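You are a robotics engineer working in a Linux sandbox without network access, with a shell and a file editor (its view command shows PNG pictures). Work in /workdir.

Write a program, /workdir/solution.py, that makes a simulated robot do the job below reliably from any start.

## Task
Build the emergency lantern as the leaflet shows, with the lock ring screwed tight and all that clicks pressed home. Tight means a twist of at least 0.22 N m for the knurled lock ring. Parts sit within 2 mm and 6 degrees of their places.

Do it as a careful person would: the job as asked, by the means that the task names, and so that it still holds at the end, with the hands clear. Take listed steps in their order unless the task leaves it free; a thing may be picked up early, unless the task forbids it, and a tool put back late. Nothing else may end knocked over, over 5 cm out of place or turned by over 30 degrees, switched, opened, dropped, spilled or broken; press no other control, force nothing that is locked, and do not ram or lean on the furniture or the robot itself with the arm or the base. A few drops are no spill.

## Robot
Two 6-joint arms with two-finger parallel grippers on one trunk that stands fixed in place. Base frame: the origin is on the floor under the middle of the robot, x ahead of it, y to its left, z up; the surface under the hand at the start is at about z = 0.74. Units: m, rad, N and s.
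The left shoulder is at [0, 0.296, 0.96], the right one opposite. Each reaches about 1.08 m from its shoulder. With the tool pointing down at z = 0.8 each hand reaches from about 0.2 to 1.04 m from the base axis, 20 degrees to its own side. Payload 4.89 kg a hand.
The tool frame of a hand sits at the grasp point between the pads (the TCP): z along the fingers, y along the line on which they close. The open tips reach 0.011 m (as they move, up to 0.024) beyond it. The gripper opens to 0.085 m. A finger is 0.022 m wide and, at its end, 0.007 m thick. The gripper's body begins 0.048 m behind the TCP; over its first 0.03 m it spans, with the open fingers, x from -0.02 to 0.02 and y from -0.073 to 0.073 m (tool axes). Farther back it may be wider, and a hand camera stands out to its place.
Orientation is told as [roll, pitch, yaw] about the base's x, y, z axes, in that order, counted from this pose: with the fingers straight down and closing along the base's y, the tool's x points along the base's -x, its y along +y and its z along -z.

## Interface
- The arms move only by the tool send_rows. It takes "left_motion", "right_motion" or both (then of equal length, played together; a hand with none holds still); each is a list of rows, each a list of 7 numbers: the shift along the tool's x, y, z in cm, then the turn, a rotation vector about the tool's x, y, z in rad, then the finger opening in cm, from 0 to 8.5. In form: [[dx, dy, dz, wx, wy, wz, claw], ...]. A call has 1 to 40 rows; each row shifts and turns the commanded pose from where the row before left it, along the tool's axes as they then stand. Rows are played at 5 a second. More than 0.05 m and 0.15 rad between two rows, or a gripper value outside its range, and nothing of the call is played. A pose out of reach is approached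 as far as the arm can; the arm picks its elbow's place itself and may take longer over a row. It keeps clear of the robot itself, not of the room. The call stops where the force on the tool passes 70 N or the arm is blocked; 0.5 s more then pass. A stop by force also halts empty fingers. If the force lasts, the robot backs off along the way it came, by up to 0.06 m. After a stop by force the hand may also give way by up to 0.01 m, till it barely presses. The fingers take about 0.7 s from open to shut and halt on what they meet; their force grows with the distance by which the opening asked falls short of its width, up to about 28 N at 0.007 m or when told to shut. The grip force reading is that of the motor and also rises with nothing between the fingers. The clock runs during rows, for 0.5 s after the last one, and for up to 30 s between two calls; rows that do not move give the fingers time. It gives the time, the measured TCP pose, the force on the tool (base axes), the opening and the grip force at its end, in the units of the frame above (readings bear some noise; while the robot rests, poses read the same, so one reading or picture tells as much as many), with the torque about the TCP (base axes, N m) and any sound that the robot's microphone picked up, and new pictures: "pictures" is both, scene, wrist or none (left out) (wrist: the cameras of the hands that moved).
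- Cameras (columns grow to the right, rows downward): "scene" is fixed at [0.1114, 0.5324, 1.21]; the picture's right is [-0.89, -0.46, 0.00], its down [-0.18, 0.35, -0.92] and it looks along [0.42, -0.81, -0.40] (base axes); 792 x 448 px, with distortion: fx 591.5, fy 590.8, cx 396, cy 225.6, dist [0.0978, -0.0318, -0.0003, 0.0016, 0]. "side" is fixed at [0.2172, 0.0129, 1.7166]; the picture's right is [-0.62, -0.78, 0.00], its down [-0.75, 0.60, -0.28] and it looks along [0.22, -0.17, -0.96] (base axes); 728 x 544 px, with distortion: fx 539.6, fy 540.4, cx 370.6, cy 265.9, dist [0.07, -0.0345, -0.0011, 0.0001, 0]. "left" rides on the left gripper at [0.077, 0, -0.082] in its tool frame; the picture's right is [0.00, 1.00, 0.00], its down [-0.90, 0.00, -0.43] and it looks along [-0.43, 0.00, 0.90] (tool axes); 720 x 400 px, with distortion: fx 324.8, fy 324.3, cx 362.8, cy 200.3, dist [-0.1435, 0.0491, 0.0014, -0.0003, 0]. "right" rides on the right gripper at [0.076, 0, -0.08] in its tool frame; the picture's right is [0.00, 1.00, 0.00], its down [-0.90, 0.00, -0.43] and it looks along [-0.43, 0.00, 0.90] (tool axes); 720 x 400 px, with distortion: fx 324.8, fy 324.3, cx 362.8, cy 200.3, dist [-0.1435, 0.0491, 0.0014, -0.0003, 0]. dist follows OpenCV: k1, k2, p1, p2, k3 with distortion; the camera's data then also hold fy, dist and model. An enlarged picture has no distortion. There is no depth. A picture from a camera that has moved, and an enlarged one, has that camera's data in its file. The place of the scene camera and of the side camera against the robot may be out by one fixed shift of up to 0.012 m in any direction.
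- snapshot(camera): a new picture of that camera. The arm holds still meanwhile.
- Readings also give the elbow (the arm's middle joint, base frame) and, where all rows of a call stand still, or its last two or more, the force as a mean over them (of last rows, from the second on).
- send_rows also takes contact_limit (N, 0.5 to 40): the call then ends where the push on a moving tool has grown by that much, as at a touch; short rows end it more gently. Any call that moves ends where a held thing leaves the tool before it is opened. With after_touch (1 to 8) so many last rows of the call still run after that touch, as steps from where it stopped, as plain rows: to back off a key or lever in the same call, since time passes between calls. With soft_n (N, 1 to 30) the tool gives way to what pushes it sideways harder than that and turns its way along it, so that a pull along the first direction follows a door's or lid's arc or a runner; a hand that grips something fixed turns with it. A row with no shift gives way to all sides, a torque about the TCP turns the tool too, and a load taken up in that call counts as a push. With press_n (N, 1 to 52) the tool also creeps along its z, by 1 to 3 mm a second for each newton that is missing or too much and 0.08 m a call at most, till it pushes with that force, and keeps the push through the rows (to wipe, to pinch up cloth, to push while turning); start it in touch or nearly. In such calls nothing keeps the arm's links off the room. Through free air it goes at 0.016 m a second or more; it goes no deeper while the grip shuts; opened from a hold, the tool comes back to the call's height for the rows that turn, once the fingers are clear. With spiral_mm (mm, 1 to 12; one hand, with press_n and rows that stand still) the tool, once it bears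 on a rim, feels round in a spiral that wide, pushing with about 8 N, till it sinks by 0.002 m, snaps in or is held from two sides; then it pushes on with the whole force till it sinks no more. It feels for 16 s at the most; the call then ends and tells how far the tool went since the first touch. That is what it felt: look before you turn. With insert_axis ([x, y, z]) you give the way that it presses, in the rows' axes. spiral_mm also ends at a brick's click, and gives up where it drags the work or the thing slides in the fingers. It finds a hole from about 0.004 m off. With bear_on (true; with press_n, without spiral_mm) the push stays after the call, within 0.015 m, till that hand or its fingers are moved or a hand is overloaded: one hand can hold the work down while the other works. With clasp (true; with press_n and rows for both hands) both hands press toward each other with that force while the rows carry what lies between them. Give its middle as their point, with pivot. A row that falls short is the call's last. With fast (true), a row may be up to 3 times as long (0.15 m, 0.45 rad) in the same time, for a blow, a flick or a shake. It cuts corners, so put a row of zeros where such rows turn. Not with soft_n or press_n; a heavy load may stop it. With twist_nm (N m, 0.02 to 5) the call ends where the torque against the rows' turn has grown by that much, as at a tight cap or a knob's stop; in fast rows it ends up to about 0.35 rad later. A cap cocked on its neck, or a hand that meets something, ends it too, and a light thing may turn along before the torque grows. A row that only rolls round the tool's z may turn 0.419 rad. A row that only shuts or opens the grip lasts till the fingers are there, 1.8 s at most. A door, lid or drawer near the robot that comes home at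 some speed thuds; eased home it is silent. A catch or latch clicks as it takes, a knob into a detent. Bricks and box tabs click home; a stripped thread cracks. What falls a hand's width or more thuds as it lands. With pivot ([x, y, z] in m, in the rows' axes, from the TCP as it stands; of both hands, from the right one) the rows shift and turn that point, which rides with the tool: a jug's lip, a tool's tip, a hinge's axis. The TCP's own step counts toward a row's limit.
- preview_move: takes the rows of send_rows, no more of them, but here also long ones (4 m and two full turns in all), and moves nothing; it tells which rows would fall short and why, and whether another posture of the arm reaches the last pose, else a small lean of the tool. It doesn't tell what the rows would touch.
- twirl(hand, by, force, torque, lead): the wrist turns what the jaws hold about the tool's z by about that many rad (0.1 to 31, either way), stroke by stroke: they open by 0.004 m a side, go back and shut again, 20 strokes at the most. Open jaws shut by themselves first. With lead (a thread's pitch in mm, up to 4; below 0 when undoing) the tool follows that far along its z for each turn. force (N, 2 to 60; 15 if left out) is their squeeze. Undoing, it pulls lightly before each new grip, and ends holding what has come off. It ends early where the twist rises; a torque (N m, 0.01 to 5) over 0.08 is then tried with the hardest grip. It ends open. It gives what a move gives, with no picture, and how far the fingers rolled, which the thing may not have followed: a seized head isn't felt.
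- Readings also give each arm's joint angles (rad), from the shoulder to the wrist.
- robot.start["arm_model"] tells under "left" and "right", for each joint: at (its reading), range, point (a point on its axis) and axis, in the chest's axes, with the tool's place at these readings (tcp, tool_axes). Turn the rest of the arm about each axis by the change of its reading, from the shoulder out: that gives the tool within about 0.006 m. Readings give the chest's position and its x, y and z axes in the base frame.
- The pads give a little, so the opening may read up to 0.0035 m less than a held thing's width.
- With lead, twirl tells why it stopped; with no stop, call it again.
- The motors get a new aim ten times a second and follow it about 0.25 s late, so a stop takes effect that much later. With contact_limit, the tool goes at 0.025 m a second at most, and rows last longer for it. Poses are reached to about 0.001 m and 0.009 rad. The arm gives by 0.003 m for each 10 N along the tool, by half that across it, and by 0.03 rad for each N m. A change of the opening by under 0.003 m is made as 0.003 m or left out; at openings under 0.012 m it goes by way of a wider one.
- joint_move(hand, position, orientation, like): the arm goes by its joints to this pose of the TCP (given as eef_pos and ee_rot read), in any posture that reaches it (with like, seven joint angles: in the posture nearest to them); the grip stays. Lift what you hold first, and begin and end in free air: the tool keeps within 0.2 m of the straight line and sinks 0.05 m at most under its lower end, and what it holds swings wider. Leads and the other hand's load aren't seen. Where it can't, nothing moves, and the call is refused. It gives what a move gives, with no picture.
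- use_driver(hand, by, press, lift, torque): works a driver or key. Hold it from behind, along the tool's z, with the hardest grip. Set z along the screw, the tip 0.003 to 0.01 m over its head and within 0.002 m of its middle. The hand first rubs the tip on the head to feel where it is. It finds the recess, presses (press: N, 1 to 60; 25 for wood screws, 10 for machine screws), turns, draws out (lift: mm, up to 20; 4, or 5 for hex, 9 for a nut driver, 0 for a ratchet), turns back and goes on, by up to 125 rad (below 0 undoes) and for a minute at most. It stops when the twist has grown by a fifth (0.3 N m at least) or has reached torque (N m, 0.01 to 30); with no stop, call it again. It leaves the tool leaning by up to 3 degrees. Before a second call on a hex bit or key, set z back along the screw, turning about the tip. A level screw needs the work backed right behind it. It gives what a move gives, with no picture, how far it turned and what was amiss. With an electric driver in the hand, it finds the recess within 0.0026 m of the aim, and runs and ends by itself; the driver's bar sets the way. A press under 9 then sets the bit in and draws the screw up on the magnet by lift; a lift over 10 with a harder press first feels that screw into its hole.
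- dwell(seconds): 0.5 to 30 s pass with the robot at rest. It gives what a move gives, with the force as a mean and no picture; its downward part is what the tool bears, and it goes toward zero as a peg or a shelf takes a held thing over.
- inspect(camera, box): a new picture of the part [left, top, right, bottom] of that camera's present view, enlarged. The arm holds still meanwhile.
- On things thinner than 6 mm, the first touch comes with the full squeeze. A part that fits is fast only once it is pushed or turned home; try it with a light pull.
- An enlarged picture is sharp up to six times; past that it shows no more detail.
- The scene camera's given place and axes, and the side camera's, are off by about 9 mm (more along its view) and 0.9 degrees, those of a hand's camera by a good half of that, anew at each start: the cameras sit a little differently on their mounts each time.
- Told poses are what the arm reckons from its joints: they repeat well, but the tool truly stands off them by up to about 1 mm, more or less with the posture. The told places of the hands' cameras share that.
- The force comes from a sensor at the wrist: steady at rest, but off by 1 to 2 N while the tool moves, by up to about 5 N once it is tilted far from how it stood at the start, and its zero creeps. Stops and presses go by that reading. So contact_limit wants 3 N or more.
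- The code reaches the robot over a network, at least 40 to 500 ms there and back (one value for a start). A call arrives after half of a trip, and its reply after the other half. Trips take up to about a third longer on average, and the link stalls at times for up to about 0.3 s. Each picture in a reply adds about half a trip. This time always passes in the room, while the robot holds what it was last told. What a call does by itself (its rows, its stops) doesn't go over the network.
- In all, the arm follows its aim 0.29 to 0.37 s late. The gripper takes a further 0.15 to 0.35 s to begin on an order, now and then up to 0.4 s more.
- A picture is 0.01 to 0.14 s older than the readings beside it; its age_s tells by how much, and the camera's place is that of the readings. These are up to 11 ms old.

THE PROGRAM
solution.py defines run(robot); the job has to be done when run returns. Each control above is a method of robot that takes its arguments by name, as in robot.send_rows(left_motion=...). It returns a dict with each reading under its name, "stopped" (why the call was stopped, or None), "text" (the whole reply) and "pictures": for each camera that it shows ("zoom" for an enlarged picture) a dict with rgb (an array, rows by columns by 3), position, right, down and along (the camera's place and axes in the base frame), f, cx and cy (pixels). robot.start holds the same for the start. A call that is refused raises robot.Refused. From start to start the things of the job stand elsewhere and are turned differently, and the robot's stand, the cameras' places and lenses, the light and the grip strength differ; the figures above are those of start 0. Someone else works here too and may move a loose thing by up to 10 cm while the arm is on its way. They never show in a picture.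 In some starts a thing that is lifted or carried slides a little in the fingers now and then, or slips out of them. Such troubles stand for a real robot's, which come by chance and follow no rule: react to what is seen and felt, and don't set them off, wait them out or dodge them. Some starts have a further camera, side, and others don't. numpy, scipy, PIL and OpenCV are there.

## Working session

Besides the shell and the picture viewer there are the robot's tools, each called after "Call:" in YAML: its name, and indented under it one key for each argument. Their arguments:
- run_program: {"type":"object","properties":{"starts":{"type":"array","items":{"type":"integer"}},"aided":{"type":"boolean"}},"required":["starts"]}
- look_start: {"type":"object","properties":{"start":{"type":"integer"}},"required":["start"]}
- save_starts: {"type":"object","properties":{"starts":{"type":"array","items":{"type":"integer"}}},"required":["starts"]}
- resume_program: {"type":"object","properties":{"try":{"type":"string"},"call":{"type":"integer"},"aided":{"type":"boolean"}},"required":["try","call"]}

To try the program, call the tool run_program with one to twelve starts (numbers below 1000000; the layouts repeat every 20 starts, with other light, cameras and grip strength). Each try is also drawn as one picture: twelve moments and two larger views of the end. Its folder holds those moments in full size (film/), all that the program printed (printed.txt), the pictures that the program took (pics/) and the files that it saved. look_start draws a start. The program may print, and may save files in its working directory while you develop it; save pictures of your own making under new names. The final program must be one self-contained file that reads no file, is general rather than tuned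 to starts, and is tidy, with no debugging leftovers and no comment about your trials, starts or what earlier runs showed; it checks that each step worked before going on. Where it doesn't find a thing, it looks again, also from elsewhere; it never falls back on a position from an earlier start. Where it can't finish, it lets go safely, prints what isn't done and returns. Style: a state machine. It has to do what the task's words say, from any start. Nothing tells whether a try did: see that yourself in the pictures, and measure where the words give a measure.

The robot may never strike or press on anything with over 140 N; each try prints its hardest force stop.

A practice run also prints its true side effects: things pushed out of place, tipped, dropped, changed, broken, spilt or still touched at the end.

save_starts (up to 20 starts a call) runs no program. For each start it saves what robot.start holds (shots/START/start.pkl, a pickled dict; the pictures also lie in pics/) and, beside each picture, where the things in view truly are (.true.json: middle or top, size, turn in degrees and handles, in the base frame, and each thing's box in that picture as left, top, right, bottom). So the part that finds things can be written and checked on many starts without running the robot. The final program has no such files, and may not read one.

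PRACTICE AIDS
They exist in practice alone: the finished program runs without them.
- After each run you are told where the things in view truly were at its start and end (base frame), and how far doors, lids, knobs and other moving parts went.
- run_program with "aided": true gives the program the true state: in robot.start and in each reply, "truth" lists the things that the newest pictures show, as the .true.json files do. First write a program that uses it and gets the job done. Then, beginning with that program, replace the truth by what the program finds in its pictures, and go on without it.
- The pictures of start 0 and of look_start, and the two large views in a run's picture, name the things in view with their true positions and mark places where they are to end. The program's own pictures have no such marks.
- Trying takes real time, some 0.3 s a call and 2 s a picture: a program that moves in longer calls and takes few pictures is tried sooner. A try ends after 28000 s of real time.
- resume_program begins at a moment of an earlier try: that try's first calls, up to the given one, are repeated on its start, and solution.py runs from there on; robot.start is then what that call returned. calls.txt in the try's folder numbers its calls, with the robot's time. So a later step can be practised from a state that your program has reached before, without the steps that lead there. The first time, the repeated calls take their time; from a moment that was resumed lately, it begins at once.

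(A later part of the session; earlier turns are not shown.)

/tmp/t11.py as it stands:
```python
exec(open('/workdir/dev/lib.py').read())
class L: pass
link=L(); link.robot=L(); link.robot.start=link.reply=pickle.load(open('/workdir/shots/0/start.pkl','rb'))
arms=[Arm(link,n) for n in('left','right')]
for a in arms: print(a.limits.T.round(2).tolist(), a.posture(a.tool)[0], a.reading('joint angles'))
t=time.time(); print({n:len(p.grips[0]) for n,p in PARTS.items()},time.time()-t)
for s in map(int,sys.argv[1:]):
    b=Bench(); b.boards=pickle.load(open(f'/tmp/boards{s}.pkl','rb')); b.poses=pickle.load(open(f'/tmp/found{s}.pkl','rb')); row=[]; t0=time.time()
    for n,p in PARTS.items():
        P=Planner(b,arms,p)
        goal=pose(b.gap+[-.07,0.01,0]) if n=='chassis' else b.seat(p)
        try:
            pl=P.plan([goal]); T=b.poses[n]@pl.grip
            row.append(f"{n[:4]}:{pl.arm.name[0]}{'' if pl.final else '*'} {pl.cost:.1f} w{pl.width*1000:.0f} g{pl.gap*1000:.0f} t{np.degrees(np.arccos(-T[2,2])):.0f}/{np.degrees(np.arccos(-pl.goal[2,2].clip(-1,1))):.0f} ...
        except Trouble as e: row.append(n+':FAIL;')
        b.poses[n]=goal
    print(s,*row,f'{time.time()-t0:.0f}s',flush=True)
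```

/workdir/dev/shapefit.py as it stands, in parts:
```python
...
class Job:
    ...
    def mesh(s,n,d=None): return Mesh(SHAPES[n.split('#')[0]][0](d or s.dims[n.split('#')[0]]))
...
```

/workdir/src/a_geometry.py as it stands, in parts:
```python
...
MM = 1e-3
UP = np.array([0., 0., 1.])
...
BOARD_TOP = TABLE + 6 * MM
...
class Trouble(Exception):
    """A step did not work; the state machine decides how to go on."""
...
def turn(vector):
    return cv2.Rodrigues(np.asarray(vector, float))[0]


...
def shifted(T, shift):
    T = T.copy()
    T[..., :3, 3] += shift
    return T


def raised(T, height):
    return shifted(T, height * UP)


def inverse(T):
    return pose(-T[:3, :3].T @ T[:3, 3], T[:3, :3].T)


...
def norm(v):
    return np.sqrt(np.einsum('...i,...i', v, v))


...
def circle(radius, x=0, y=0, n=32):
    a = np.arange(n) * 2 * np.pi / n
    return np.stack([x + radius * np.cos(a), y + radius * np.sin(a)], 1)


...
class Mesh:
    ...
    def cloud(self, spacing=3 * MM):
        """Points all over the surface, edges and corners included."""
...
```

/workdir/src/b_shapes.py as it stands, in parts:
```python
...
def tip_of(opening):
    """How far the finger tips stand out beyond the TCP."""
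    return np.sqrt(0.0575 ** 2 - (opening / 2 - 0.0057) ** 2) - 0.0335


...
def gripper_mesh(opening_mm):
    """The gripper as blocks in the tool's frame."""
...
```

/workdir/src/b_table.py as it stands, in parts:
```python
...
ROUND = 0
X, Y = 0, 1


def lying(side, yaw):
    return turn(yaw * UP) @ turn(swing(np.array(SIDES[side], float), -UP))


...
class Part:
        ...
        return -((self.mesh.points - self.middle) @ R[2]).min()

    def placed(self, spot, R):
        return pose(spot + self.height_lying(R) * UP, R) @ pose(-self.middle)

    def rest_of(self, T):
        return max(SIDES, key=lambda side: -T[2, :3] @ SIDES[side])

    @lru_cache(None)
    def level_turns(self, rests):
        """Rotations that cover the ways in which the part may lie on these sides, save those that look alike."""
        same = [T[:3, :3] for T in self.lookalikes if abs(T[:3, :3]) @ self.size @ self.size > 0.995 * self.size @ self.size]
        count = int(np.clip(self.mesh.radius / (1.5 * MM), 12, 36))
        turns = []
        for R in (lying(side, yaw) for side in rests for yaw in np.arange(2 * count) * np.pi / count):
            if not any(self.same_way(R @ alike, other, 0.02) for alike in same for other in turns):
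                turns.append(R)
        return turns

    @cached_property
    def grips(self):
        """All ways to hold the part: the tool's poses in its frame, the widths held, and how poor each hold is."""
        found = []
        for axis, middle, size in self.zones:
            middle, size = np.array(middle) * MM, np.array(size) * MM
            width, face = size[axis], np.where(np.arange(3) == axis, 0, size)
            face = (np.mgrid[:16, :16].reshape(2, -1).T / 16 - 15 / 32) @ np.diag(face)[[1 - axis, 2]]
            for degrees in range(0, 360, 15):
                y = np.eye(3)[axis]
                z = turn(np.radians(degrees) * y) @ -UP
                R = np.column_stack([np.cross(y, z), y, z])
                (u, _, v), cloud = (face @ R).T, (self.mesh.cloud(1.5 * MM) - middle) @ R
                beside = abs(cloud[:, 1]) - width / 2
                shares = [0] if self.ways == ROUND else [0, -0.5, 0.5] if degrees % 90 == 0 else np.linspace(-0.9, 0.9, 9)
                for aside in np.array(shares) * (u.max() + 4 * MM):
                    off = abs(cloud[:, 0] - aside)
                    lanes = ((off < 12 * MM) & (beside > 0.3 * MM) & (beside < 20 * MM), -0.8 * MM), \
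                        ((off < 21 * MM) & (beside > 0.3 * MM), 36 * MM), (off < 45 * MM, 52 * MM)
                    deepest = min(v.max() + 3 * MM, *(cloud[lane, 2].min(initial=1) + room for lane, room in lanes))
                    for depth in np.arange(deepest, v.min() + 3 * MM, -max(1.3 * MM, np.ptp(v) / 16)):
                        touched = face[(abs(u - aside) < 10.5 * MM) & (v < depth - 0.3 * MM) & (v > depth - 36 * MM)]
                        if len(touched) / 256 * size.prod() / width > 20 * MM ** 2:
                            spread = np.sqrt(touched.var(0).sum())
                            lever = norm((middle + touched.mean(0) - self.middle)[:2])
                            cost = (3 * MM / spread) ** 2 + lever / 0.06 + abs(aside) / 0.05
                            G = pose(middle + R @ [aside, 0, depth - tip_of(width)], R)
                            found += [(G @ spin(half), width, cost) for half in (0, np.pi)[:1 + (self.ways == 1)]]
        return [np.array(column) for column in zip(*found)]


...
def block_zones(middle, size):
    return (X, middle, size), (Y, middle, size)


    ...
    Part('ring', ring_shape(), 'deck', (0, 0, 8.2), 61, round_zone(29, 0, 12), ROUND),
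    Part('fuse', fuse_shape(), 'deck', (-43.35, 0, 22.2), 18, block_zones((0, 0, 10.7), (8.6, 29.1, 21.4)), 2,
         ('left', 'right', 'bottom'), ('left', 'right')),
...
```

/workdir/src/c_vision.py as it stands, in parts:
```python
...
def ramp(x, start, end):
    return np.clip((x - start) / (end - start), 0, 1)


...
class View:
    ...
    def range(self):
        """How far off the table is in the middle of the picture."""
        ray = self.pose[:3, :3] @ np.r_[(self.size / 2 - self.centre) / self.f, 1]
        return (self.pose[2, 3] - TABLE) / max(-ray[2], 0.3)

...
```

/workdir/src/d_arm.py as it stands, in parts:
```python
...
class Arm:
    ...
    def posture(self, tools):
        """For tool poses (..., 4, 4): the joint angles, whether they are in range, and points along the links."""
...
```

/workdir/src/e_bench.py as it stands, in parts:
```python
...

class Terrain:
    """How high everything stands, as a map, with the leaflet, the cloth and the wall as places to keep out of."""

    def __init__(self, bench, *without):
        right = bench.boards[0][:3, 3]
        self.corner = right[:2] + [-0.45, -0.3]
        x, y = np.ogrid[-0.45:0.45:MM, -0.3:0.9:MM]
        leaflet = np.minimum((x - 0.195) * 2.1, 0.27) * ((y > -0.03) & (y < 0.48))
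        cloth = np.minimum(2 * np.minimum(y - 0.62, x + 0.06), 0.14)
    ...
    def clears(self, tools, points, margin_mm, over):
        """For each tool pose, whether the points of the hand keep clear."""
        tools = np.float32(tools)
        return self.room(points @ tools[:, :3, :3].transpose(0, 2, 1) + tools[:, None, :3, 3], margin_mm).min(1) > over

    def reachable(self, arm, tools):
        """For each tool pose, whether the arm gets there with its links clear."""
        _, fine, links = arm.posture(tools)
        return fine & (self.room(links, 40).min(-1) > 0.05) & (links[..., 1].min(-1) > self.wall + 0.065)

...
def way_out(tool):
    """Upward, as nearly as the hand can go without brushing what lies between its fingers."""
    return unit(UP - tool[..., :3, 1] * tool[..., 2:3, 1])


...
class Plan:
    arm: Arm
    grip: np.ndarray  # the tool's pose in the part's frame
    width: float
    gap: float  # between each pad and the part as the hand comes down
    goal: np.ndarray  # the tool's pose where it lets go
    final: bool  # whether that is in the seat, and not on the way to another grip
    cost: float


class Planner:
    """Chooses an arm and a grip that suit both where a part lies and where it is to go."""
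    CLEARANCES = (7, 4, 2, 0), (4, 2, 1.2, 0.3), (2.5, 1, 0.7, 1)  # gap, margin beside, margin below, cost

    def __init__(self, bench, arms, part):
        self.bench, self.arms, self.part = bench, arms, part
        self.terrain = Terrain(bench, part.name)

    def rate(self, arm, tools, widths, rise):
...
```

```bash
cd /workdir && ls runs; for d in runs/00[1-5]*; do echo $d; grep -i -m3 "block\|wall\|touch" $d/printed.txt | cut -c1-300; done; python3 - <<'EOF'
import pickle,numpy as np
s=pickle.load(open('/workdir/shots/0/start.pkl','rb'))
m=s['arm_model']['right']
for k,v in m.items(): print(k,np.round(v,3).tolist() if not isinstance(v,str) else v)
print(s.keys())
EOF
```

```text
002_start0
003_start0
004_start0
005_start3
006_start100
006_start101
006_start102
006_start103
007_start104
007_start105
007_start106
007_start107
007_start108
007_start109
007_start110
007_start111
007_start112
007_start113
007_start114
007_start115
008_start116
008_start117
008_start118
008_start119
runs/002_start0
go right [ 0.45 -0.55  1.05] -> [0.45, -0.5346, 1.0422] [0.002, -0.005, 0.005] F [0.0, 0.3, -0.3] w 0.0851 t 1.8 stopped in row 4 (right hand): the arm was blocked (forearm on something outside); the commanded pose is now the measured one
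runs/003_start0
runs/004_start0
runs/005_start3
at [-0.357, -0.22, 0.0, 2.183, 1.963, 1.57, -0.357]
range [[-2.967, 2.967], [-1.658, 1.955], [0.0, 0.0], [0.035, 2.862], [-1.152, 4.765], [-2.967, 2.967], [-3.054, 3.054]]
point [[0.06, -0.42, 0.0], [0.108, -0.291, 0.0], [0.108, -0.291, 0.0], [-0.024, -0.381, 0.415], [0.315, -0.508, 0.265], [0.359, -0.389, 0.265], [0.453, -0.424, 0.165]]
axis [[0.0, 0.0, 1.0], [0.349, 0.937, 0.0], [0.0, 0.0, 0.0], [0.349, 0.937, 0.0], [-0.349, -0.937, 0.0], [-0.937, 0.349, 0.0], [-0.0, 0.001, -1.0]]Traceback (most recent call last):
  File "<stdin>", line 4, in <module>
    return _wrapfunc(a, 'round', decimals=decimals, out=out)
    return _wrapit(obj, method, *args, **kwds)
    result = getattr(arr, method)(*args, **kwds)
numpy._core._exceptions._UFuncOutputCastingError: Cannot cast ufunc 'multiply' output from dtype('float64') to dtype('bool') with casting rule 'same_kind'
```

View /workdir/start0/pics/000_scene.png

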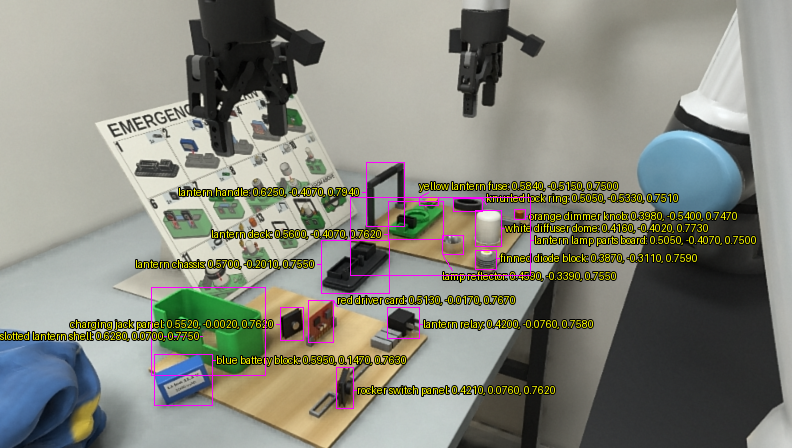

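```bash
cd /workdir && python3 - <<'EOF'
import re
p='src/e_bench.py'; s=open(p).read()
i=s.index('@lru_cache(None)\ndef hand_points'); j=s.index('class Terrain')
s=s[:i]+'''@lru_cache(None)
def hand_points(narrow_mm, wide_mm):
    """Points on the finger ends, close together, and on the rest of the hand, as it goes from one opening to another."""
    fine = np.vstack([gripper_mesh(opening).cloud(3 * MM) for opening in {narrow_mm, wide_mm}])
    coarse, limit = gripper_mesh(wide_mm).cloud(8 * MM), tip_of(wide_mm * MM) - 30 * MM
    return np.float32(fine[fine[:, 2] > limit]), np.float32(coarse[coarse[:, 2] <= limit])


'''+s[j:]
i=s.index('class Planner:')
s=s[:i]+'''class Holds:
    """All grips on a part at one pose, and what each would cost each arm; a cost is a lower bound until it is checked."""
    CLEARANCES = (2.5, 1, 0.7, 1), (4, 2, 1.2, 0.3), (7, 4, 2, 0)  # gap, margin beside, margin below, cost

    def __init__(self, terrain, arms, part, T, rise):
        grips, self.widths, _ = part.grips
        self.terrain, self.tools = terrain, (T @ part.symmetries)[:, None] @ grips
        tilt = np.arccos(np.clip(-self.tools[..., 2, 2], -1, 1))
        left = (tilt < np.radians(62)) & (abs(self.tools[..., 2, 1]) < 0.45)
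        for width in np.unique(self.widths):
            chosen = left & (self.widths == width)
            corners = np.unique(gripper_mesh(round(width / MM)).points, axis=0)
            left[chosen] = terrain.clears(self.tools[chosen], np.float32(corners), 1, 0.7 * MM)
        self.costs, self.gaps = np.full((len(arms), *left.shape), np.inf), np.zeros(left.shape)
        tools = self.tools[left]
        for costs, arm in zip(self.costs, arms):
            angles = arm.posture(tools)[0]
            strain = 1.5 * tilt[left] ** 2 + 0.8 * ramp(angles[:, 2], 0.8, 0.3) + 0.01 * angles[:, 5] ** 2
            costs[left] = np.where(terrain.reachable(arm, tools) & terrain.reachable(arm, raised(tools, rise)), strain, np.inf)

    @property
    def bounds(self):
        """For each arm and grip, the cost with the part the best way round."""
        return self.costs.min(1)

    def check(self, arms, grips):
        """Works out the room for the best way round of these grips; returns whether that was known of all."""
        ways = self.costs[arms, :, grips].argmin(1)
        ways, grips = np.unique([ways, grips], axis=1)
        ways, grips = (index[self.gaps[ways, grips] == 0] for index in (ways, grips))
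        for width in np.unique(self.widths[grips]):
            chosen = self.widths[grips] == width
            tools, extra, gaps = self.tools[ways[chosen], grips[chosen]], np.full(chosen.sum(), np.inf), np.full(chosen.sum(), -1.)
            left = np.arange(len(tools))
            for gap, beside, below, cost in self.CLEARANCES:
                fingers, body = hand_points(round(width / MM), round(width / MM + 2 * gap))
                for back in (0, 0.02):
                    left = left[self.terrain.clears(shifted(tools[left], back * way_out(tools[left])), fingers, beside, below * MM)]
                left = left[self.terrain.clears(tools[left], body, beside + 3, below * MM + MM)]
                extra[left], gaps[left] = cost, gap * MM
            self.costs[:, ways[chosen], grips[chosen]] += extra
            self.gaps[ways[chosen], grips[chosen]] = gaps
        return not len(grips)

    def chosen(self, arm, grip):
        way = self.costs[arm, :, grip].argmin()
        return self.tools[way, grip], self.gaps[way, grip]


class Planner:
    """Chooses an arm and a grip that suit both where a part lies and where it is to go."""
    DETOUR = 3  # the cost of setting the part down on the way

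    def __init__(self, bench, arms, part):
        self.bench, self.arms, self.part = bench, arms, part
        self.terrain = Terrain(bench, part.name)

    def holds(self, T, rise=0.07):
        return Holds(self.terrain, self.arms, self.part, T, rise)

    def free_spots(self, count):
        """Level places to set the part down, with room all round, between the boards if possible."""
        x, y = np.mgrid[-0.15:0.12:0.01, -0.33:0.33:0.01]
        spots = self.bench.gap + np.column_stack([x.ravel(), y.ravel(), 0 * x.ravel()])
        spots[:, 2] -= self.terrain.room(spots, 0)
        rim = np.vstack([circle(share * (self.part.mesh.radius + 5 * MM), n=24) for share in (0.35, 0.7, 1)]) @ np.eye(2, 3)
        spots = spots[(abs(self.terrain.room(spots[:, None] + rim, 2)).max(1) < MM) & (spots[:, 2] < BOARD_TOP + MM)]
        room = sum(self.terrain.room(spots, margin) > -8 * MM for margin in (25, 35, 45, 60, 75)) - 6 * norm(spots - self.bench.gap)
        chosen = []
        for spot in spots[np.argsort(-room)]:
            if len(chosen) < count and all(norm(spot - other) > 0.1 for other in chosen):
                chosen.append(spot)
        return chosen

    def bounds(self, here, there):
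        return here.bounds + there.bounds + self.part.grips[2]

    def between(self, here, there, final):
        """The cheapest plan with a grip that has room at both ends, or None."""
        while True:
            total = self.bounds(here, there)
            best = np.argsort(total, axis=None)[:min(40, np.isfinite(total).sum())]
            if not len(best):
                return None
            arms, grips = np.unravel_index(best, total.shape)
            if all([end.check(arms[:1], grips[:1]) for end in (here, there)]):
                (tool, gap), (goal, room) = (end.chosen(arms[0], grips[0]) for end in (here, there))
                grip = inverse(self.bench.poses[self.part.name]) @ tool
                return Plan(self.arms[arms[0]], grip, self.part.grips[1][grips[0]], gap, goal, room, final, total.min())
            here.check(arms, grips)
            there.check(arms, grips)

    def cost(self, here, there):
        plan = self.between(here, there, False)
        return plan.cost if plan else np.inf

    def plan(self, goals):
        """The first move of the cheapest way to one of the goals, by way of up to two other places."""
        part, here = self.part, self.holds(self.bench.poses[self.part.name])
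        ends = [self.holds(goal, part.entry + 0.04) for goal in goals]
        plans = [plan for plan in (self.between(here, end, True) for end in ends) if plan]
        if all(plan.cost > 6.5 for plan in plans):
            yaws = [0] if part.ways == ROUND else np.arange(8) * np.pi / 4
            stops = [self.holds(part.placed(spot, lying(side, yaw))) for spot in self.free_spots(3) for side in part.stands for yaw in yaws]
            onward = [self.DETOUR + min(self.cost(stop, end) for end in ends) for stop in stops]
            for stop, rest in zip(stops, onward):
                plan = self.between(here, stop, False)
                if plan:
                    further = [self.DETOUR + self.bounds(stop, other).min() + last for other, last in zip(stops, onward) if last < rest - self.DETOUR]
                    plan.cost += min([rest] + further)
                    plans.append(plan)
        best = min(plans, key=lambda plan: plan.cost, default=None)
        if best is None or best.cost == np.inf:
            raise Trouble(f'no grip takes the {part.name} to its seat')
        return best
'''
s=s.replace('''    goal: np.ndarray  # the tool's pose where it lets go
''','''    goal: np.ndarray  # the tool's pose where it lets go
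    room: float  # how far each pad may back off there
''')
open(p,'w').write(s)

p='src/b_table.py'; s=open(p).read()
s=s.replace("X, Y = 0, 1\n","X, Y, Z = range(3)\n")
s=s.replace("@ np.diag(face)[[1 - axis, 2]]","@ np.delete(np.diag(face), axis, 0)")
s=s.replace("z = turn(np.radians(degrees) * y) @ -UP","z = turn(np.radians(degrees) * y) @ -np.eye(3)[X if axis == Z else Z]")
s=s.replace("block_zones((0, 0, 10.7), (8.6, 29.1, 21.4)), 2,","(*block_zones((0, 0, 10.7), (8.6, 29.1, 21.4)), (Z, (0, 0, 4.25), (4, 21, 34.3))), 2,")
open(p,'w').write(s)
EOF
sed -i 's/^for a in arms: print.*$//' /tmp/t11.py; (python3 /tmp/t11.py 100 101 102 103 104 105 106 107 108 109 > /tmp/o1 & python3 /tmp/t11.py 110 111 112 113 114 115 116 117 118 119 >/tmp/o2; wait); cat /tmp/o1; tail -n +2 /tmp/o2
```

```text
{'chassis': 1090, 'battery': 10516, 'card': 1412, 'relay': 5772, 'shell': 1384, 'rocker': 5840, 'jack': 6904, 'deck': 3762, 'diode': 264, 'reflector': 264, 'dome': 206, 'ring': 196, 'fuse': 7366, 'knob': 216, 'handle': 768} 3.0063459873199463
100 chas:l 0.7 w25 g7 t1/0; batt:l 0.2 w20 g7 t11/0; card:l 1.5 w2 g7 t15/15; rela:l 3.3 w28 g7 t59/30; shel:l 0.1 w58 g7 t0/0; rock:r 0.6 w7 g7 t1/0; jack:r 0.6 w7 g7 t0/0; deck:r 0.9 w14 g7 t0/0; diod:r 1.6 w34 g7 t2/0; refl:l 0.4 w36 g7 t1/0; dome:r 0.4 w43 g7 t0/0; ring:r 2.8 w58 g7 t22/30; fuse:r* 8.7 w34 g2 t15/15; knob:r* 7.3 w18 g7 t15/15; hand:r 0.3 w13 g7 t2/0; 4s
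101 chas:l 0.7 w25 g7 t0/0; batt:l 0.2 w20 g7 t0/0; card:l 1.5 w2 g7 t15/15; rela:r 2.8 w28 g7 t51/45; shel:r 0.1 w58 g7 t1/0; rock:l 0.6 w7 g7 t1/0; jack:l 0.6 w7 g7 t0/0; deck:r 0.9 w14 g7 t0/0; diod:r 1.6 w34 g7 t1/0; refl:r 0.4 w36 g7 t0/0; dome:r 0.4 w43 g7 t0/0; ring:r 2.8 w58 g7 t21/30; fuse:r* 9.1 w29 g4 t29/30; knob:r 2.3 w18 g7 t1/0; hand:r 0.3 w13 g7 t1/0; 2s
102 chas:r 0.7 w25 g7 t0/0; batt:r 0.2 w20 g7 t1/0; card:r 1.8 w2 g4 t15/15; rela:r 2.8 w28 g7 t28/60; shel:r 0.1 w58 g7 t0/0; rock:l 0.6 w7 g7 t3/0; jack:r 0.6 w7 g7 t3/0; deck:r 1.0 w14 g7 t0/0; diod:r 1.6 w34 g7 t1/0; refl:r 0.5 w36 g7 t15/0; dome:r 0.6 w43 g7 t15/15; ring:r 1.2 w58 g7 t1/0; fuse:r* 8.4 w29 g7 t24/30; knob:r 2.6 w18 g7 t1/0; hand:r 0.3 w13 g7 t0/0; 3s
103 chas:l 0.7 w25 g7 t2/0; batt:l 0.1 w20 g7 t2/0; card:l 1.5 w2 g7 t15/15; rela:r* 5.8 w28 g7 t3/15; shel:l 0.1 w58 g7 t1/0; rock:r 0.6 w7 g7 t0/0; jack:l 0.6 w7 g7 t1/0; deck:r 1.0 w14 g7 t1/0; diod:l 1.8 w34 g7 t16/0; refl:r 0.5 w36 g7 t2/0; dome:r 0.4 w43 g7 t0/0; ring:r 1.7 w58 g7 t8/15; fuse:r* 6.9 w29 g7 t1/0; knob:r 2.3 w18 g7 t1/0; hand:r 0.3 w13 g7 t2/0; 6s
104 chas:r 0.7 w25 g7 t2/0; batt:r 0.2 w20 g7 t1/0; card:l 1.5 w2 g7 t16/15; rela:r* 5.8 w28 g7 t4/15; shel:r 0.1 w58 g7 t0/0; rock:l 0.6 w7 g7 t0/0; jack:l 0.6 w7 g7 t0/0; deck:r 1.0 w14 g7 t0/0; diod:r 1.7 w34 g7 t10/0; refl:r 0.4 w36 g7 t1/0; dome:r 0.4 w43 g7 t0/0; ring:r 2.0 w58 g7 t15/15; fuse:r* 7.7 w29 g7 t10/15; knob:FAIL; hand:r 0.3 w13 g7 t2/0; 5s
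105 chas:l 0.7 w25 g7 t5/0; batt:l 0.2 w20 g7 t0/0; card:l 1.5 w2 g7 t15/15; rela:l 3.0 w28 g7 t55/45; shel:r 0.1 w58 g7 t0/0; rock:l 0.6 w7 g7 t2/0; jack:r 0.6 w7 g7 t1/0; deck:r 0.9 w14 g7 t1/0; diod:l 1.8 w34 g7 t21/0; refl:l 0.5 w36 g7 t3/0; dome:r 0.9 w43 g7 t16/30; ring:r 1.5 w58 g7 t2/0; fuse:r* 8.7 w29 g7 t25/30; knob:r 2.3 w18 g7 t1/0; hand:r 0.3 w13 g7 t2/0; 3s
106 chas:r 0.7 w25 g7 t3/0; batt:l 0.1 w20 g7 t1/0; card:l 1.5 w2 g7 t15/15; rela:r 3.3 w28 g2 t45/30; shel:l 0.1 w58 g7 t0/0; rock:r 0.6 w7 g7 t1/0; jack:l 0.6 w7 g7 t2/0; deck:r 0.9 w14 g7 t0/0; diod:r 1.7 w34 g7 t15/0; refl:r 0.6 w36 g7 t3/0; dome:r 0.4 w43 g7 t0/0; ring:r 2.8 w58 g7 t23/30; fuse:r* 7.5 w29 g7 t16/15; knob:FAIL; hand:r 0.3 w13 g7 t1/0; 3s
107 chas:r 0.8 w25 g7 t1/0; batt:l 0.2 w20 g7 t1/0; card:l 1.5 w2 g7 t16/15; rela:r 2.9 w28 g7 t33/60; shel:l 0.4 w58 g7 t9/0; rock:l 0.6 w7 g7 t1/0; jack:l 0.6 w7 g7 t1/0; deck:r 0.9 w14 g7 t0/0; diod:r 1.7 w34 g7 t13/0; refl:r 0.5 w36 g7 t3/0; dome:r 0.4 w43 g7 t1/0; ring:r 2.8 w58 g7 t22/30; fuse:r* 9.2 w29 g4 t28/30; knob:r 1.7 w18 g7 t1/0; hand:r 0.3 w13 g7 t1/0; 2s
108 chas:l 0.7 w25 g7 t3/0; batt:r 0.1 w20 g7 t0/0; card:l 1.5 w2 g7 t15/15; rela:r 2.9 w28 g7 t53/45; shel:r 0.1 w58 g7 t0/0; rock:r 0.6 w7 g7 t1/0; jack:l 0.6 w7 g7 t1/0; deck:r 0.9 w14 g7 t0/0; diod:r 1.6 w34 g7 t1/0; refl:r 0.4 w36 g7 t1/0; dome:r 0.4 w43 g7 t0/0; ring:r 2.8 w58 g7 t23/30; fuse:FAIL; knob:r 1.8 w18 g7 t2/0; hand:r 0.3 w13 g7 t2/0; 2s
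109 chas:r 0.7 w25 g7 t2/0; batt:r 0.2 w20 g7 t0/0; card:l 1.5 w2 g7 t15/15; rela:l 2.9 w28 g7 t54/45; shel:l 0.1 w58 g7 t6/0; rock:l 0.6 w7 g7 t0/0; jack:l 0.6 w7 g7 t2/0; deck:r 0.9 w14 g7 t1/0; diod:r 1.7 w34 g7 t14/0; refl:r 0.7 w36 g7 t15/15; dome:r 0.4 w43 g7 t1/0; ring:r 2.0 w58 g7 t15/15; fuse:r* 6.9 w29 g7 t2/0; knob:r 2.6 w18 g7 t1/0; hand:r 0.3 w13 g7 t2/0; 3s
110 chas:r 0.7 w25 g7 t1/0; batt:l 0.1 w20 g7 t1/0; card:l 1.5 w2 g7 t15/15; rela:r 2.5 w28 g7 t43/45; shel:r 0.1 w58 g7 t0/0; rock:r 0.6 w7 g7 t0/0; jack:r 0.6 w7 g7 t0/0; deck:r 0.9 w14 g7 t0/0; diod:r 1.6 w34 g7 t2/0; refl:l 0.6 w36 g7 t11/0; dome:r 0.4 w43 g7 t0/0; ring:r 2.8 w58 g7 t22/30; fuse:r 5.0 w29 g2 t46/45; knob:r 1.9 w18 g7 t3/0; hand:r 0.3 w13 g7 t2/0; 3s
111 chas:r 0.7 w25 g7 t0/0; batt:r 0.1 w20 g7 t0/0; card:l 1.5 w2 g7 t15/15; rela:l* 5.8 w28 g7 t2/15; shel:l 0.1 w58 g7 t0/0; rock:r 0.6 w7 g7 t1/0; jack:FAIL; deck:r 0.9 w14 g7 t1/0; diod:r 1.6 w34 g7 t1/0; refl:r 0.4 w36 g7 t2/0; dome:r 0.4 w43 g7 t0/0; ring:r 3.1 w58 g4 t22/30; fuse:FAIL; knob:r 1.9 w18 g7 t2/0; hand:r 0.3 w13 g7 t2/0; 6s
112 chas:r 0.7 w25 g7 t7/0; batt:r 0.4 w20 g7 t14/15; card:r 1.5 w2 g7 t15/15; rela:r 3.1 w28 g7 t29/60; shel:l 0.3 w58 g7 t15/15; rock:l 0.7 w7 g7 t0/0; jack:l 1.5 w7 g7 t14/15; deck:r 0.9 w14 g7 t0/0; diod:r 1.6 w34 g7 t1/0; refl:r 0.4 w36 g7 t2/0; dome:r 0.4 w43 g7 t0/0; ring:r 3.0 w58 g4 t19/30; fuse:FAIL; knob:r 1.8 w18 g7 t1/0; hand:r 0.6 w13 g7 t2/0; 2s
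113 chas:l 0.7 w25 g7 t1/0; batt:r 0.2 w20 g7 t0/0; card:l 1.5 w2 g7 t15/15; rela:l 2.5 w28 g7 t44/45; shel:l 0.1 w58 g7 t0/0; rock:l 0.6 w7 g7 t1/0; jack:r 0.6 w7 g7 t0/0; deck:r 0.9 w14 g7 t0/0; diod:r 1.6 w34 g7 t1/0; refl:l 0.5 w36 g7 t2/0; dome:r 0.4 w43 g7 t0/0; ring:r 2.7 w58 g7 t18/30; fuse:FAIL; knob:r 1.8 w18 g7 t1/0; hand:r 0.3 w13 g7 t2/0; 2s
114 chas:r 0.7 w25 g7 t1/0; batt:r 0.2 w20 g7 t13/0; card:l 1.5 w2 g7 t16/15; rela:l 3.3 w28 g7 t45/45; shel:r 0.1 w58 g7 t6/0; rock:r* 6.0 w31 g7 t46/45; jack:l 0.6 w7 g7 t0/0; deck:r 1.0 w14 g7 t0/0; diod:r 1.6 w34 g7 t2/0; refl:r 0.6 w36 g7 t14/0; dome:r 0.4 w43 g7 t0/0; ring:r 1.5 w58 g7 t0/0; fuse:r 0.4 w29 g7 t1/0; knob:r 2.6 w18 g7 t2/0; hand:r 0.3 w13 g7 t0/0; 2s
115 chas:r 0.7 w25 g7 t1/0; batt:l 0.2 w20 g7 t0/0; card:l 1.5 w2 g7 t16/15; rela:r 2.8 w28 g7 t32/60; shel:l 0.1 w58 g7 t0/0; rock:r 0.6 w7 g7 t0/0; jack:r 0.6 w7 g7 t4/0; deck:r 1.0 w14 g7 t8/0; diod:r 2.6 w34 g7 t6/15; refl:l 0.5 w36 g7 t6/0; dome:r 0.4 w43 g7 t0/0; ring:r 2.0 w58 g4 t7/15; fuse:r* 7.0 w29 g7 t2/0; knob:r 2.6 w18 g7 t1/0; hand:r 0.3 w13 g7 t2/0; 2s
116 chas:r 0.7 w25 g7 t2/0; batt:r 0.1 w20 g7 t1/0; card:l 1.5 w2 g7 t15/15; rela:r 2.7 w28 g7 t51/45; shel:l 0.1 w58 g7 t0/0; rock:l 0.6 w7 g7 t0/0; jack:l 0.6 w7 g7 t1/0; deck:r 0.9 w14 g7 t0/0; diod:r 1.6 w34 g7 t1/0; refl:l 0.5 w36 g7 t12/0; dome:r 0.4 w43 g7 t0/0; ring:r 2.8 w58 g7 t23/30; fuse:r* 7.7 w29 g7 t15/15; knob:r 3.6 w18 g2 t2/0; hand:r 0.3 w13 g7 t1/0; 3s
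117 chas:l 1.0 w31 g7 t0/0; batt:r 0.2 w20 g7 t13/0; card:r 1.5 w2 g7 t15/15; rela:r 3.5 w28 g7 t29/60; shel:r 0.1 w58 g7 t0/0; rock:l 0.6 w7 g7 t2/0; jack:r 0.6 w7 g7 t0/0; deck:r 1.0 w14 g7 t0/0; diod:r 1.8 w34 g7 t18/0; refl:r 0.4 w36 g7 t1/0; dome:r 1.0 w43 g7 t22/30; ring:r 1.2 w58 g7 t1/0; fuse:FAIL; knob:r 2.3 w18 g7 t3/0; hand:r 0.3 w13 g7 t2/0; 2s
118 chas:r 0.7 w25 g7 t0/0; batt:l 0.3 w20 g7 t19/0; card:r 1.5 w2 g7 t15/15; rela:r 3.1 w28 g7 t57/45; shel:l 0.2 w58 g7 t0/0; rock:r 0.6 w7 g7 t0/0; jack:r 0.6 w7 g7 t1/0; deck:r 0.9 w14 g7 t0/0; diod:r 1.7 w34 g7 t14/0; refl:r 0.5 w36 g7 t12/0; dome:r 0.6 w43 g7 t15/15; ring:r 2.0 w58 g7 t15/15; fuse:r 4.7 w29 g4 t47/45; knob:r 2.6 w18 g7 t1/0; hand:r 0.5 w13 g7 t1/0; 2s
119 chas:r 0.7 w25 g7 t0/0; batt:l 0.2 w20 g7 t11/0; card:l 1.5 w2 g7 t16/15; rela:r 3.0 w28 g7 t54/45; shel:l 0.1 w58 g7 t0/0; rock:l 0.6 w7 g7 t2/0; jack:r 0.6 w7 g7 t14/0; deck:r 0.9 w14 g7 t1/0; diod:l 1.8 w34 g7 t18/0; refl:r 0.6 w36 g7 t14/0; dome:r 0.4 w43 g7 t1/0; ring:r 2.8 w58 g7 t23/30; fuse:r 0.4 w29 g7 t1/0; knob:r 3.0 w18 g7 t16/15; hand:r 0.3 w13 g7 t2/0; 2s
```

```bash
cd /workdir
python3 - <<'EOF'
import pickle
s=pickle.load(open('/workdir/shots/0/start.pkl','rb'))
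print([k for k in s]); print({k:v for k,v in s['pictures']['left'].items() if k!='rgb'}); print(s['text'][:600])
EOF
cat dev/e3.py | head -70; cat /tmp/t4.py /tmp/t8.py; head -5 runs/005_start3/calls.txt; tail -12 runs/005_start3/printed.txt | cut -c1-400
```

```text
['stopped', 'text', 'clock', 'left_eef_pos', 'left_ee_rot', 'left_wrist_force', 'left_moment', 'left_width', 'left_grip_force', 'left_joint angles', 'left_elbow', 'right_eef_pos', 'right_ee_rot', 'right_wrist_force', 'right_moment', 'right_width', 'right_grip_force', 'right_joint angles', 'right_elbow', 'chest position', 'chest axes', 'pictures', 'arm_model']
{'position': array([0.483 , 0.0286, 1.1107]), 'right': array([-4.0e-04,  1.0e+00,  1.2e-03]), 'down': array([ 9.019e-01, -1.000e-04,  4.320e-01]), 'along': array([ 0.4319,  0.0012, -0.9019]), 'f': 324.8, 'cx': 362.8, 'cy': 200.3, 'fy': 324.3, 'dist': array([-0.1435,  0.0491,  0.0014, -0.0003,  0.    ]), 'model': 'radial', 'age_s': 0.028}
clock: 0.0
left_eef_pos: [0.5597, 0.029, 1.0289]
left_ee_rot: [0.0, 0.0, 0.002]
left_wrist_force: [0.0, 0.0, 0.0]
left_moment: [0.0, 0.0, 0.0]
left_width: 0.0851
left_grip_force: 0.0
left_joint angles: [0.452, 0.333, 0.0, 1.471, 1.805, 1.571, 0.452]
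left_elbow: [0.1821, 0.353, 1.362]
right_eef_pos: [0.4529, -0.4231, 0.9829]
right_ee_rot: [0.0, 0.0, 0.0]
right_wrist_force: [0.0, 0.0, 0.0]
right_moment: [0.0, 0.0, 0.0]
right_width: 0.0851
right_grip_force: 0.2
right_joint angles: [-0.358, -0.22, 0.0, 2.183, 1.962, 1.571, -0.358]
right_elbow: [-0.0239, -0.3811, 1.375]
chest position: [0.0002, 0.0
import pickle
def run(robot):
    link=Link(robot); A={n:Arm(link,n) for n in('left','right')}; log=[]; truth={t['name']:t for t in robot.start['truth']}
    def pic(a,tag,*k,**kw):
        v=a.picture(*k,**kw); log.append(dict(v.d,h=a.name,tag=tag))
        for t in link.reply.get('truth',[]): truth[t['name']]=t
    down=lambda p,yaw=0:pose(p,turn([0,0,yaw])@TOOL_DOWN)
    for a,y in((A['left'],.1),(A['right'],-.33)):
        a.glide(down([.46,y,1.13]))
        pic(a,'pads',box=[170,190,570,400]); pic(a,'pad',box=[110,220,340,400]); pic(a,'pad',box=[400,220,630,400]); pic(a,'whole',box=[0,0,720,400])
    A['left'].glide(down([.35,.4,1.05])); A['right'].glide(down([.36,-.33,1.1]))
    B=np.array(truth['lantern deck']['centre'])*[1,1,0]+[-.055,0,.75]
    def scan(a,C,yaws,tag):
        for yaw in yaws:
            d=np.array([np.cos(yaw),np.sin(yaw),0])
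            a.glide(down(C-d*(.17-.077)+[0,0,.33-.081],yaw))
            for s in(-.095,.085): pic(a,tag,C+d*s,.23)
    scan(A['right'],B,(0,-1.57),'right'); scan(A['right'],B+[0,.217,0],(-.6,1.0),'gap')
    A['right'].glide(down([.36,-.33,1.1]))
    scan(A['left'],B+[0,.434,0],(0,1.57),'left')

    pickle.dump((log,truth),open('log.pkl','wb'))
exec(open('/workdir/dev/lib.py').read())
if len(sys.argv)<2:
    for p in PARTS.values(): print(p.name,len(p.lookalikes),len(p.level_turns(p.rests)),len(p.hull),len(p.mesh.triangles))
for s in map(int,sys.argv[1:]):
    V,cams,tr=calibrated(s); B=np.array(truth_of(tr,'lamp parts')['centre']); found={}; row=[]; t0=time.time()
    for n,p in PARTS.items():
        t=time.time(); tt=truth_of(tr,n)
        side=0 if n in('deck','handle','dome','ring','knob','fuse','diode','reflector') else 1 if n=='chassis' else 2
        C=B+[0,.217*side,0]
        S=Search(p,V[8:],[(PARTS[o].mesh,T) for o,T in found.items()])
        sc,T=S.within(C[:2]-[.19,.21],C[:2]+[.18,.21],p.rests)
        if T is None: row.append(f'{n}:NONE'); continue
        found[n]=T; e=norm(apply(T,p.mesh.middle)-tt['centre'])*1000
        tilt=np.degrees(np.arccos(T[2,2])); yaw=np.degrees(np.arctan2(T[1,0],T[0,0])); dy=(yaw-tt['yaw']+180)%360-180
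        if p.ways==2: dy=(dy+90)%180-90
        bad=e>4 or abs(tilt-tt['tilt'])>4 or (p.ways and abs(dy)>5 and tt['tilt']<45)
        row.append(f"{n[:4]}:{sc:.2f}"+(f"[BAD e{e:.0f} t{tilt:.0f}/{tt['tilt']} y{dy:.0f}]" if bad else '')+(f'({time.time()-t:.0f}s)' if time.time()-t>4 else ''))
    print(s,*row,f'{time.time()-t0:.0f}s',flush=True)
    pickle.dump(found,open(f'/tmp/found{s}.pkl','wb'))
exec(open('/workdir/dev/lib.py').read())
for s in map(int,sys.argv[1:]):
    V,cams,tr=calibrated(s); got=[]; row=[]
    for T,n in zip(find_boards([V[3],V[7]]),('lamp parts','body parts')):
        tt=truth_of(tr,n); e=lambda T:f"{((T[:3,3]-tt['centre'])*1000)[:2].round(0)} {(np.degrees(np.arctan2(T[1,0],T[0,0]))-tt['yaw'])%180-90:.1f}"
        sc2,T2=Search(BOARD,V[8:],[]).fitted(T,(8,4,2,1),[.01,.01,.0005,.001,.001,.05]); got.append(T2); row.append(e(T)+' > '+e(T2))
    print(s,*row,end=' | '); pickle.dump(got,open(f'/tmp/boards{s}.pkl','wb'))
1 2.9 s send_rows
2 5.1 s send_rows
3 5.4 s inspect
4 7.5 s send_rows
5 9.7 s send_rows
right_elbow: [0.0299, -0.3941, 1.383]
left joints allow a turn about the tool's z of: [3.316, -2.793]
chest position: [-0.0004, 0.0001, 0.9601]
chest axes: [[1.0, 0.0, 0.0004], [0.0, 1.0, 0.0001], [-0.0004, -0.0001, 1.0]]
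go left [0.36 0.2  0.85] -> [0.36, 0.2005, 0.8433] [0.0, -0.004, 0.005] F [-0.1, 0.3, 0.0] w 0.0 t 170.2 None
go left [0.36 0.35 1.  ] -> [0.3605, 0.3494, 1.0004] [-0.003, 0.0, -0.002] F [-0.1, -0.2, 0.1] w 0.0851 t 172.2 None
go right [ 0.45 -0.3   0.97] -> [0.4501, -0.2995, 0.9698] [-0.003, 0.0, 0.0] F [0.3, -1.2, 0.1] w 0.0851 t 174.4 None
right 8.5 0.0851 0.0
right 5.0 0.0505 0.0
right 2.0 0.0205 0.1
right 0 0.0 27.5
go right [ 0.45 -0.35  0.97] -> [0.4491, -0.3501, 0.9704] [0.002, -0.004, 0.004] F [0.5, -0.6, -0.4] w 0.0851 t 234.9 None
```

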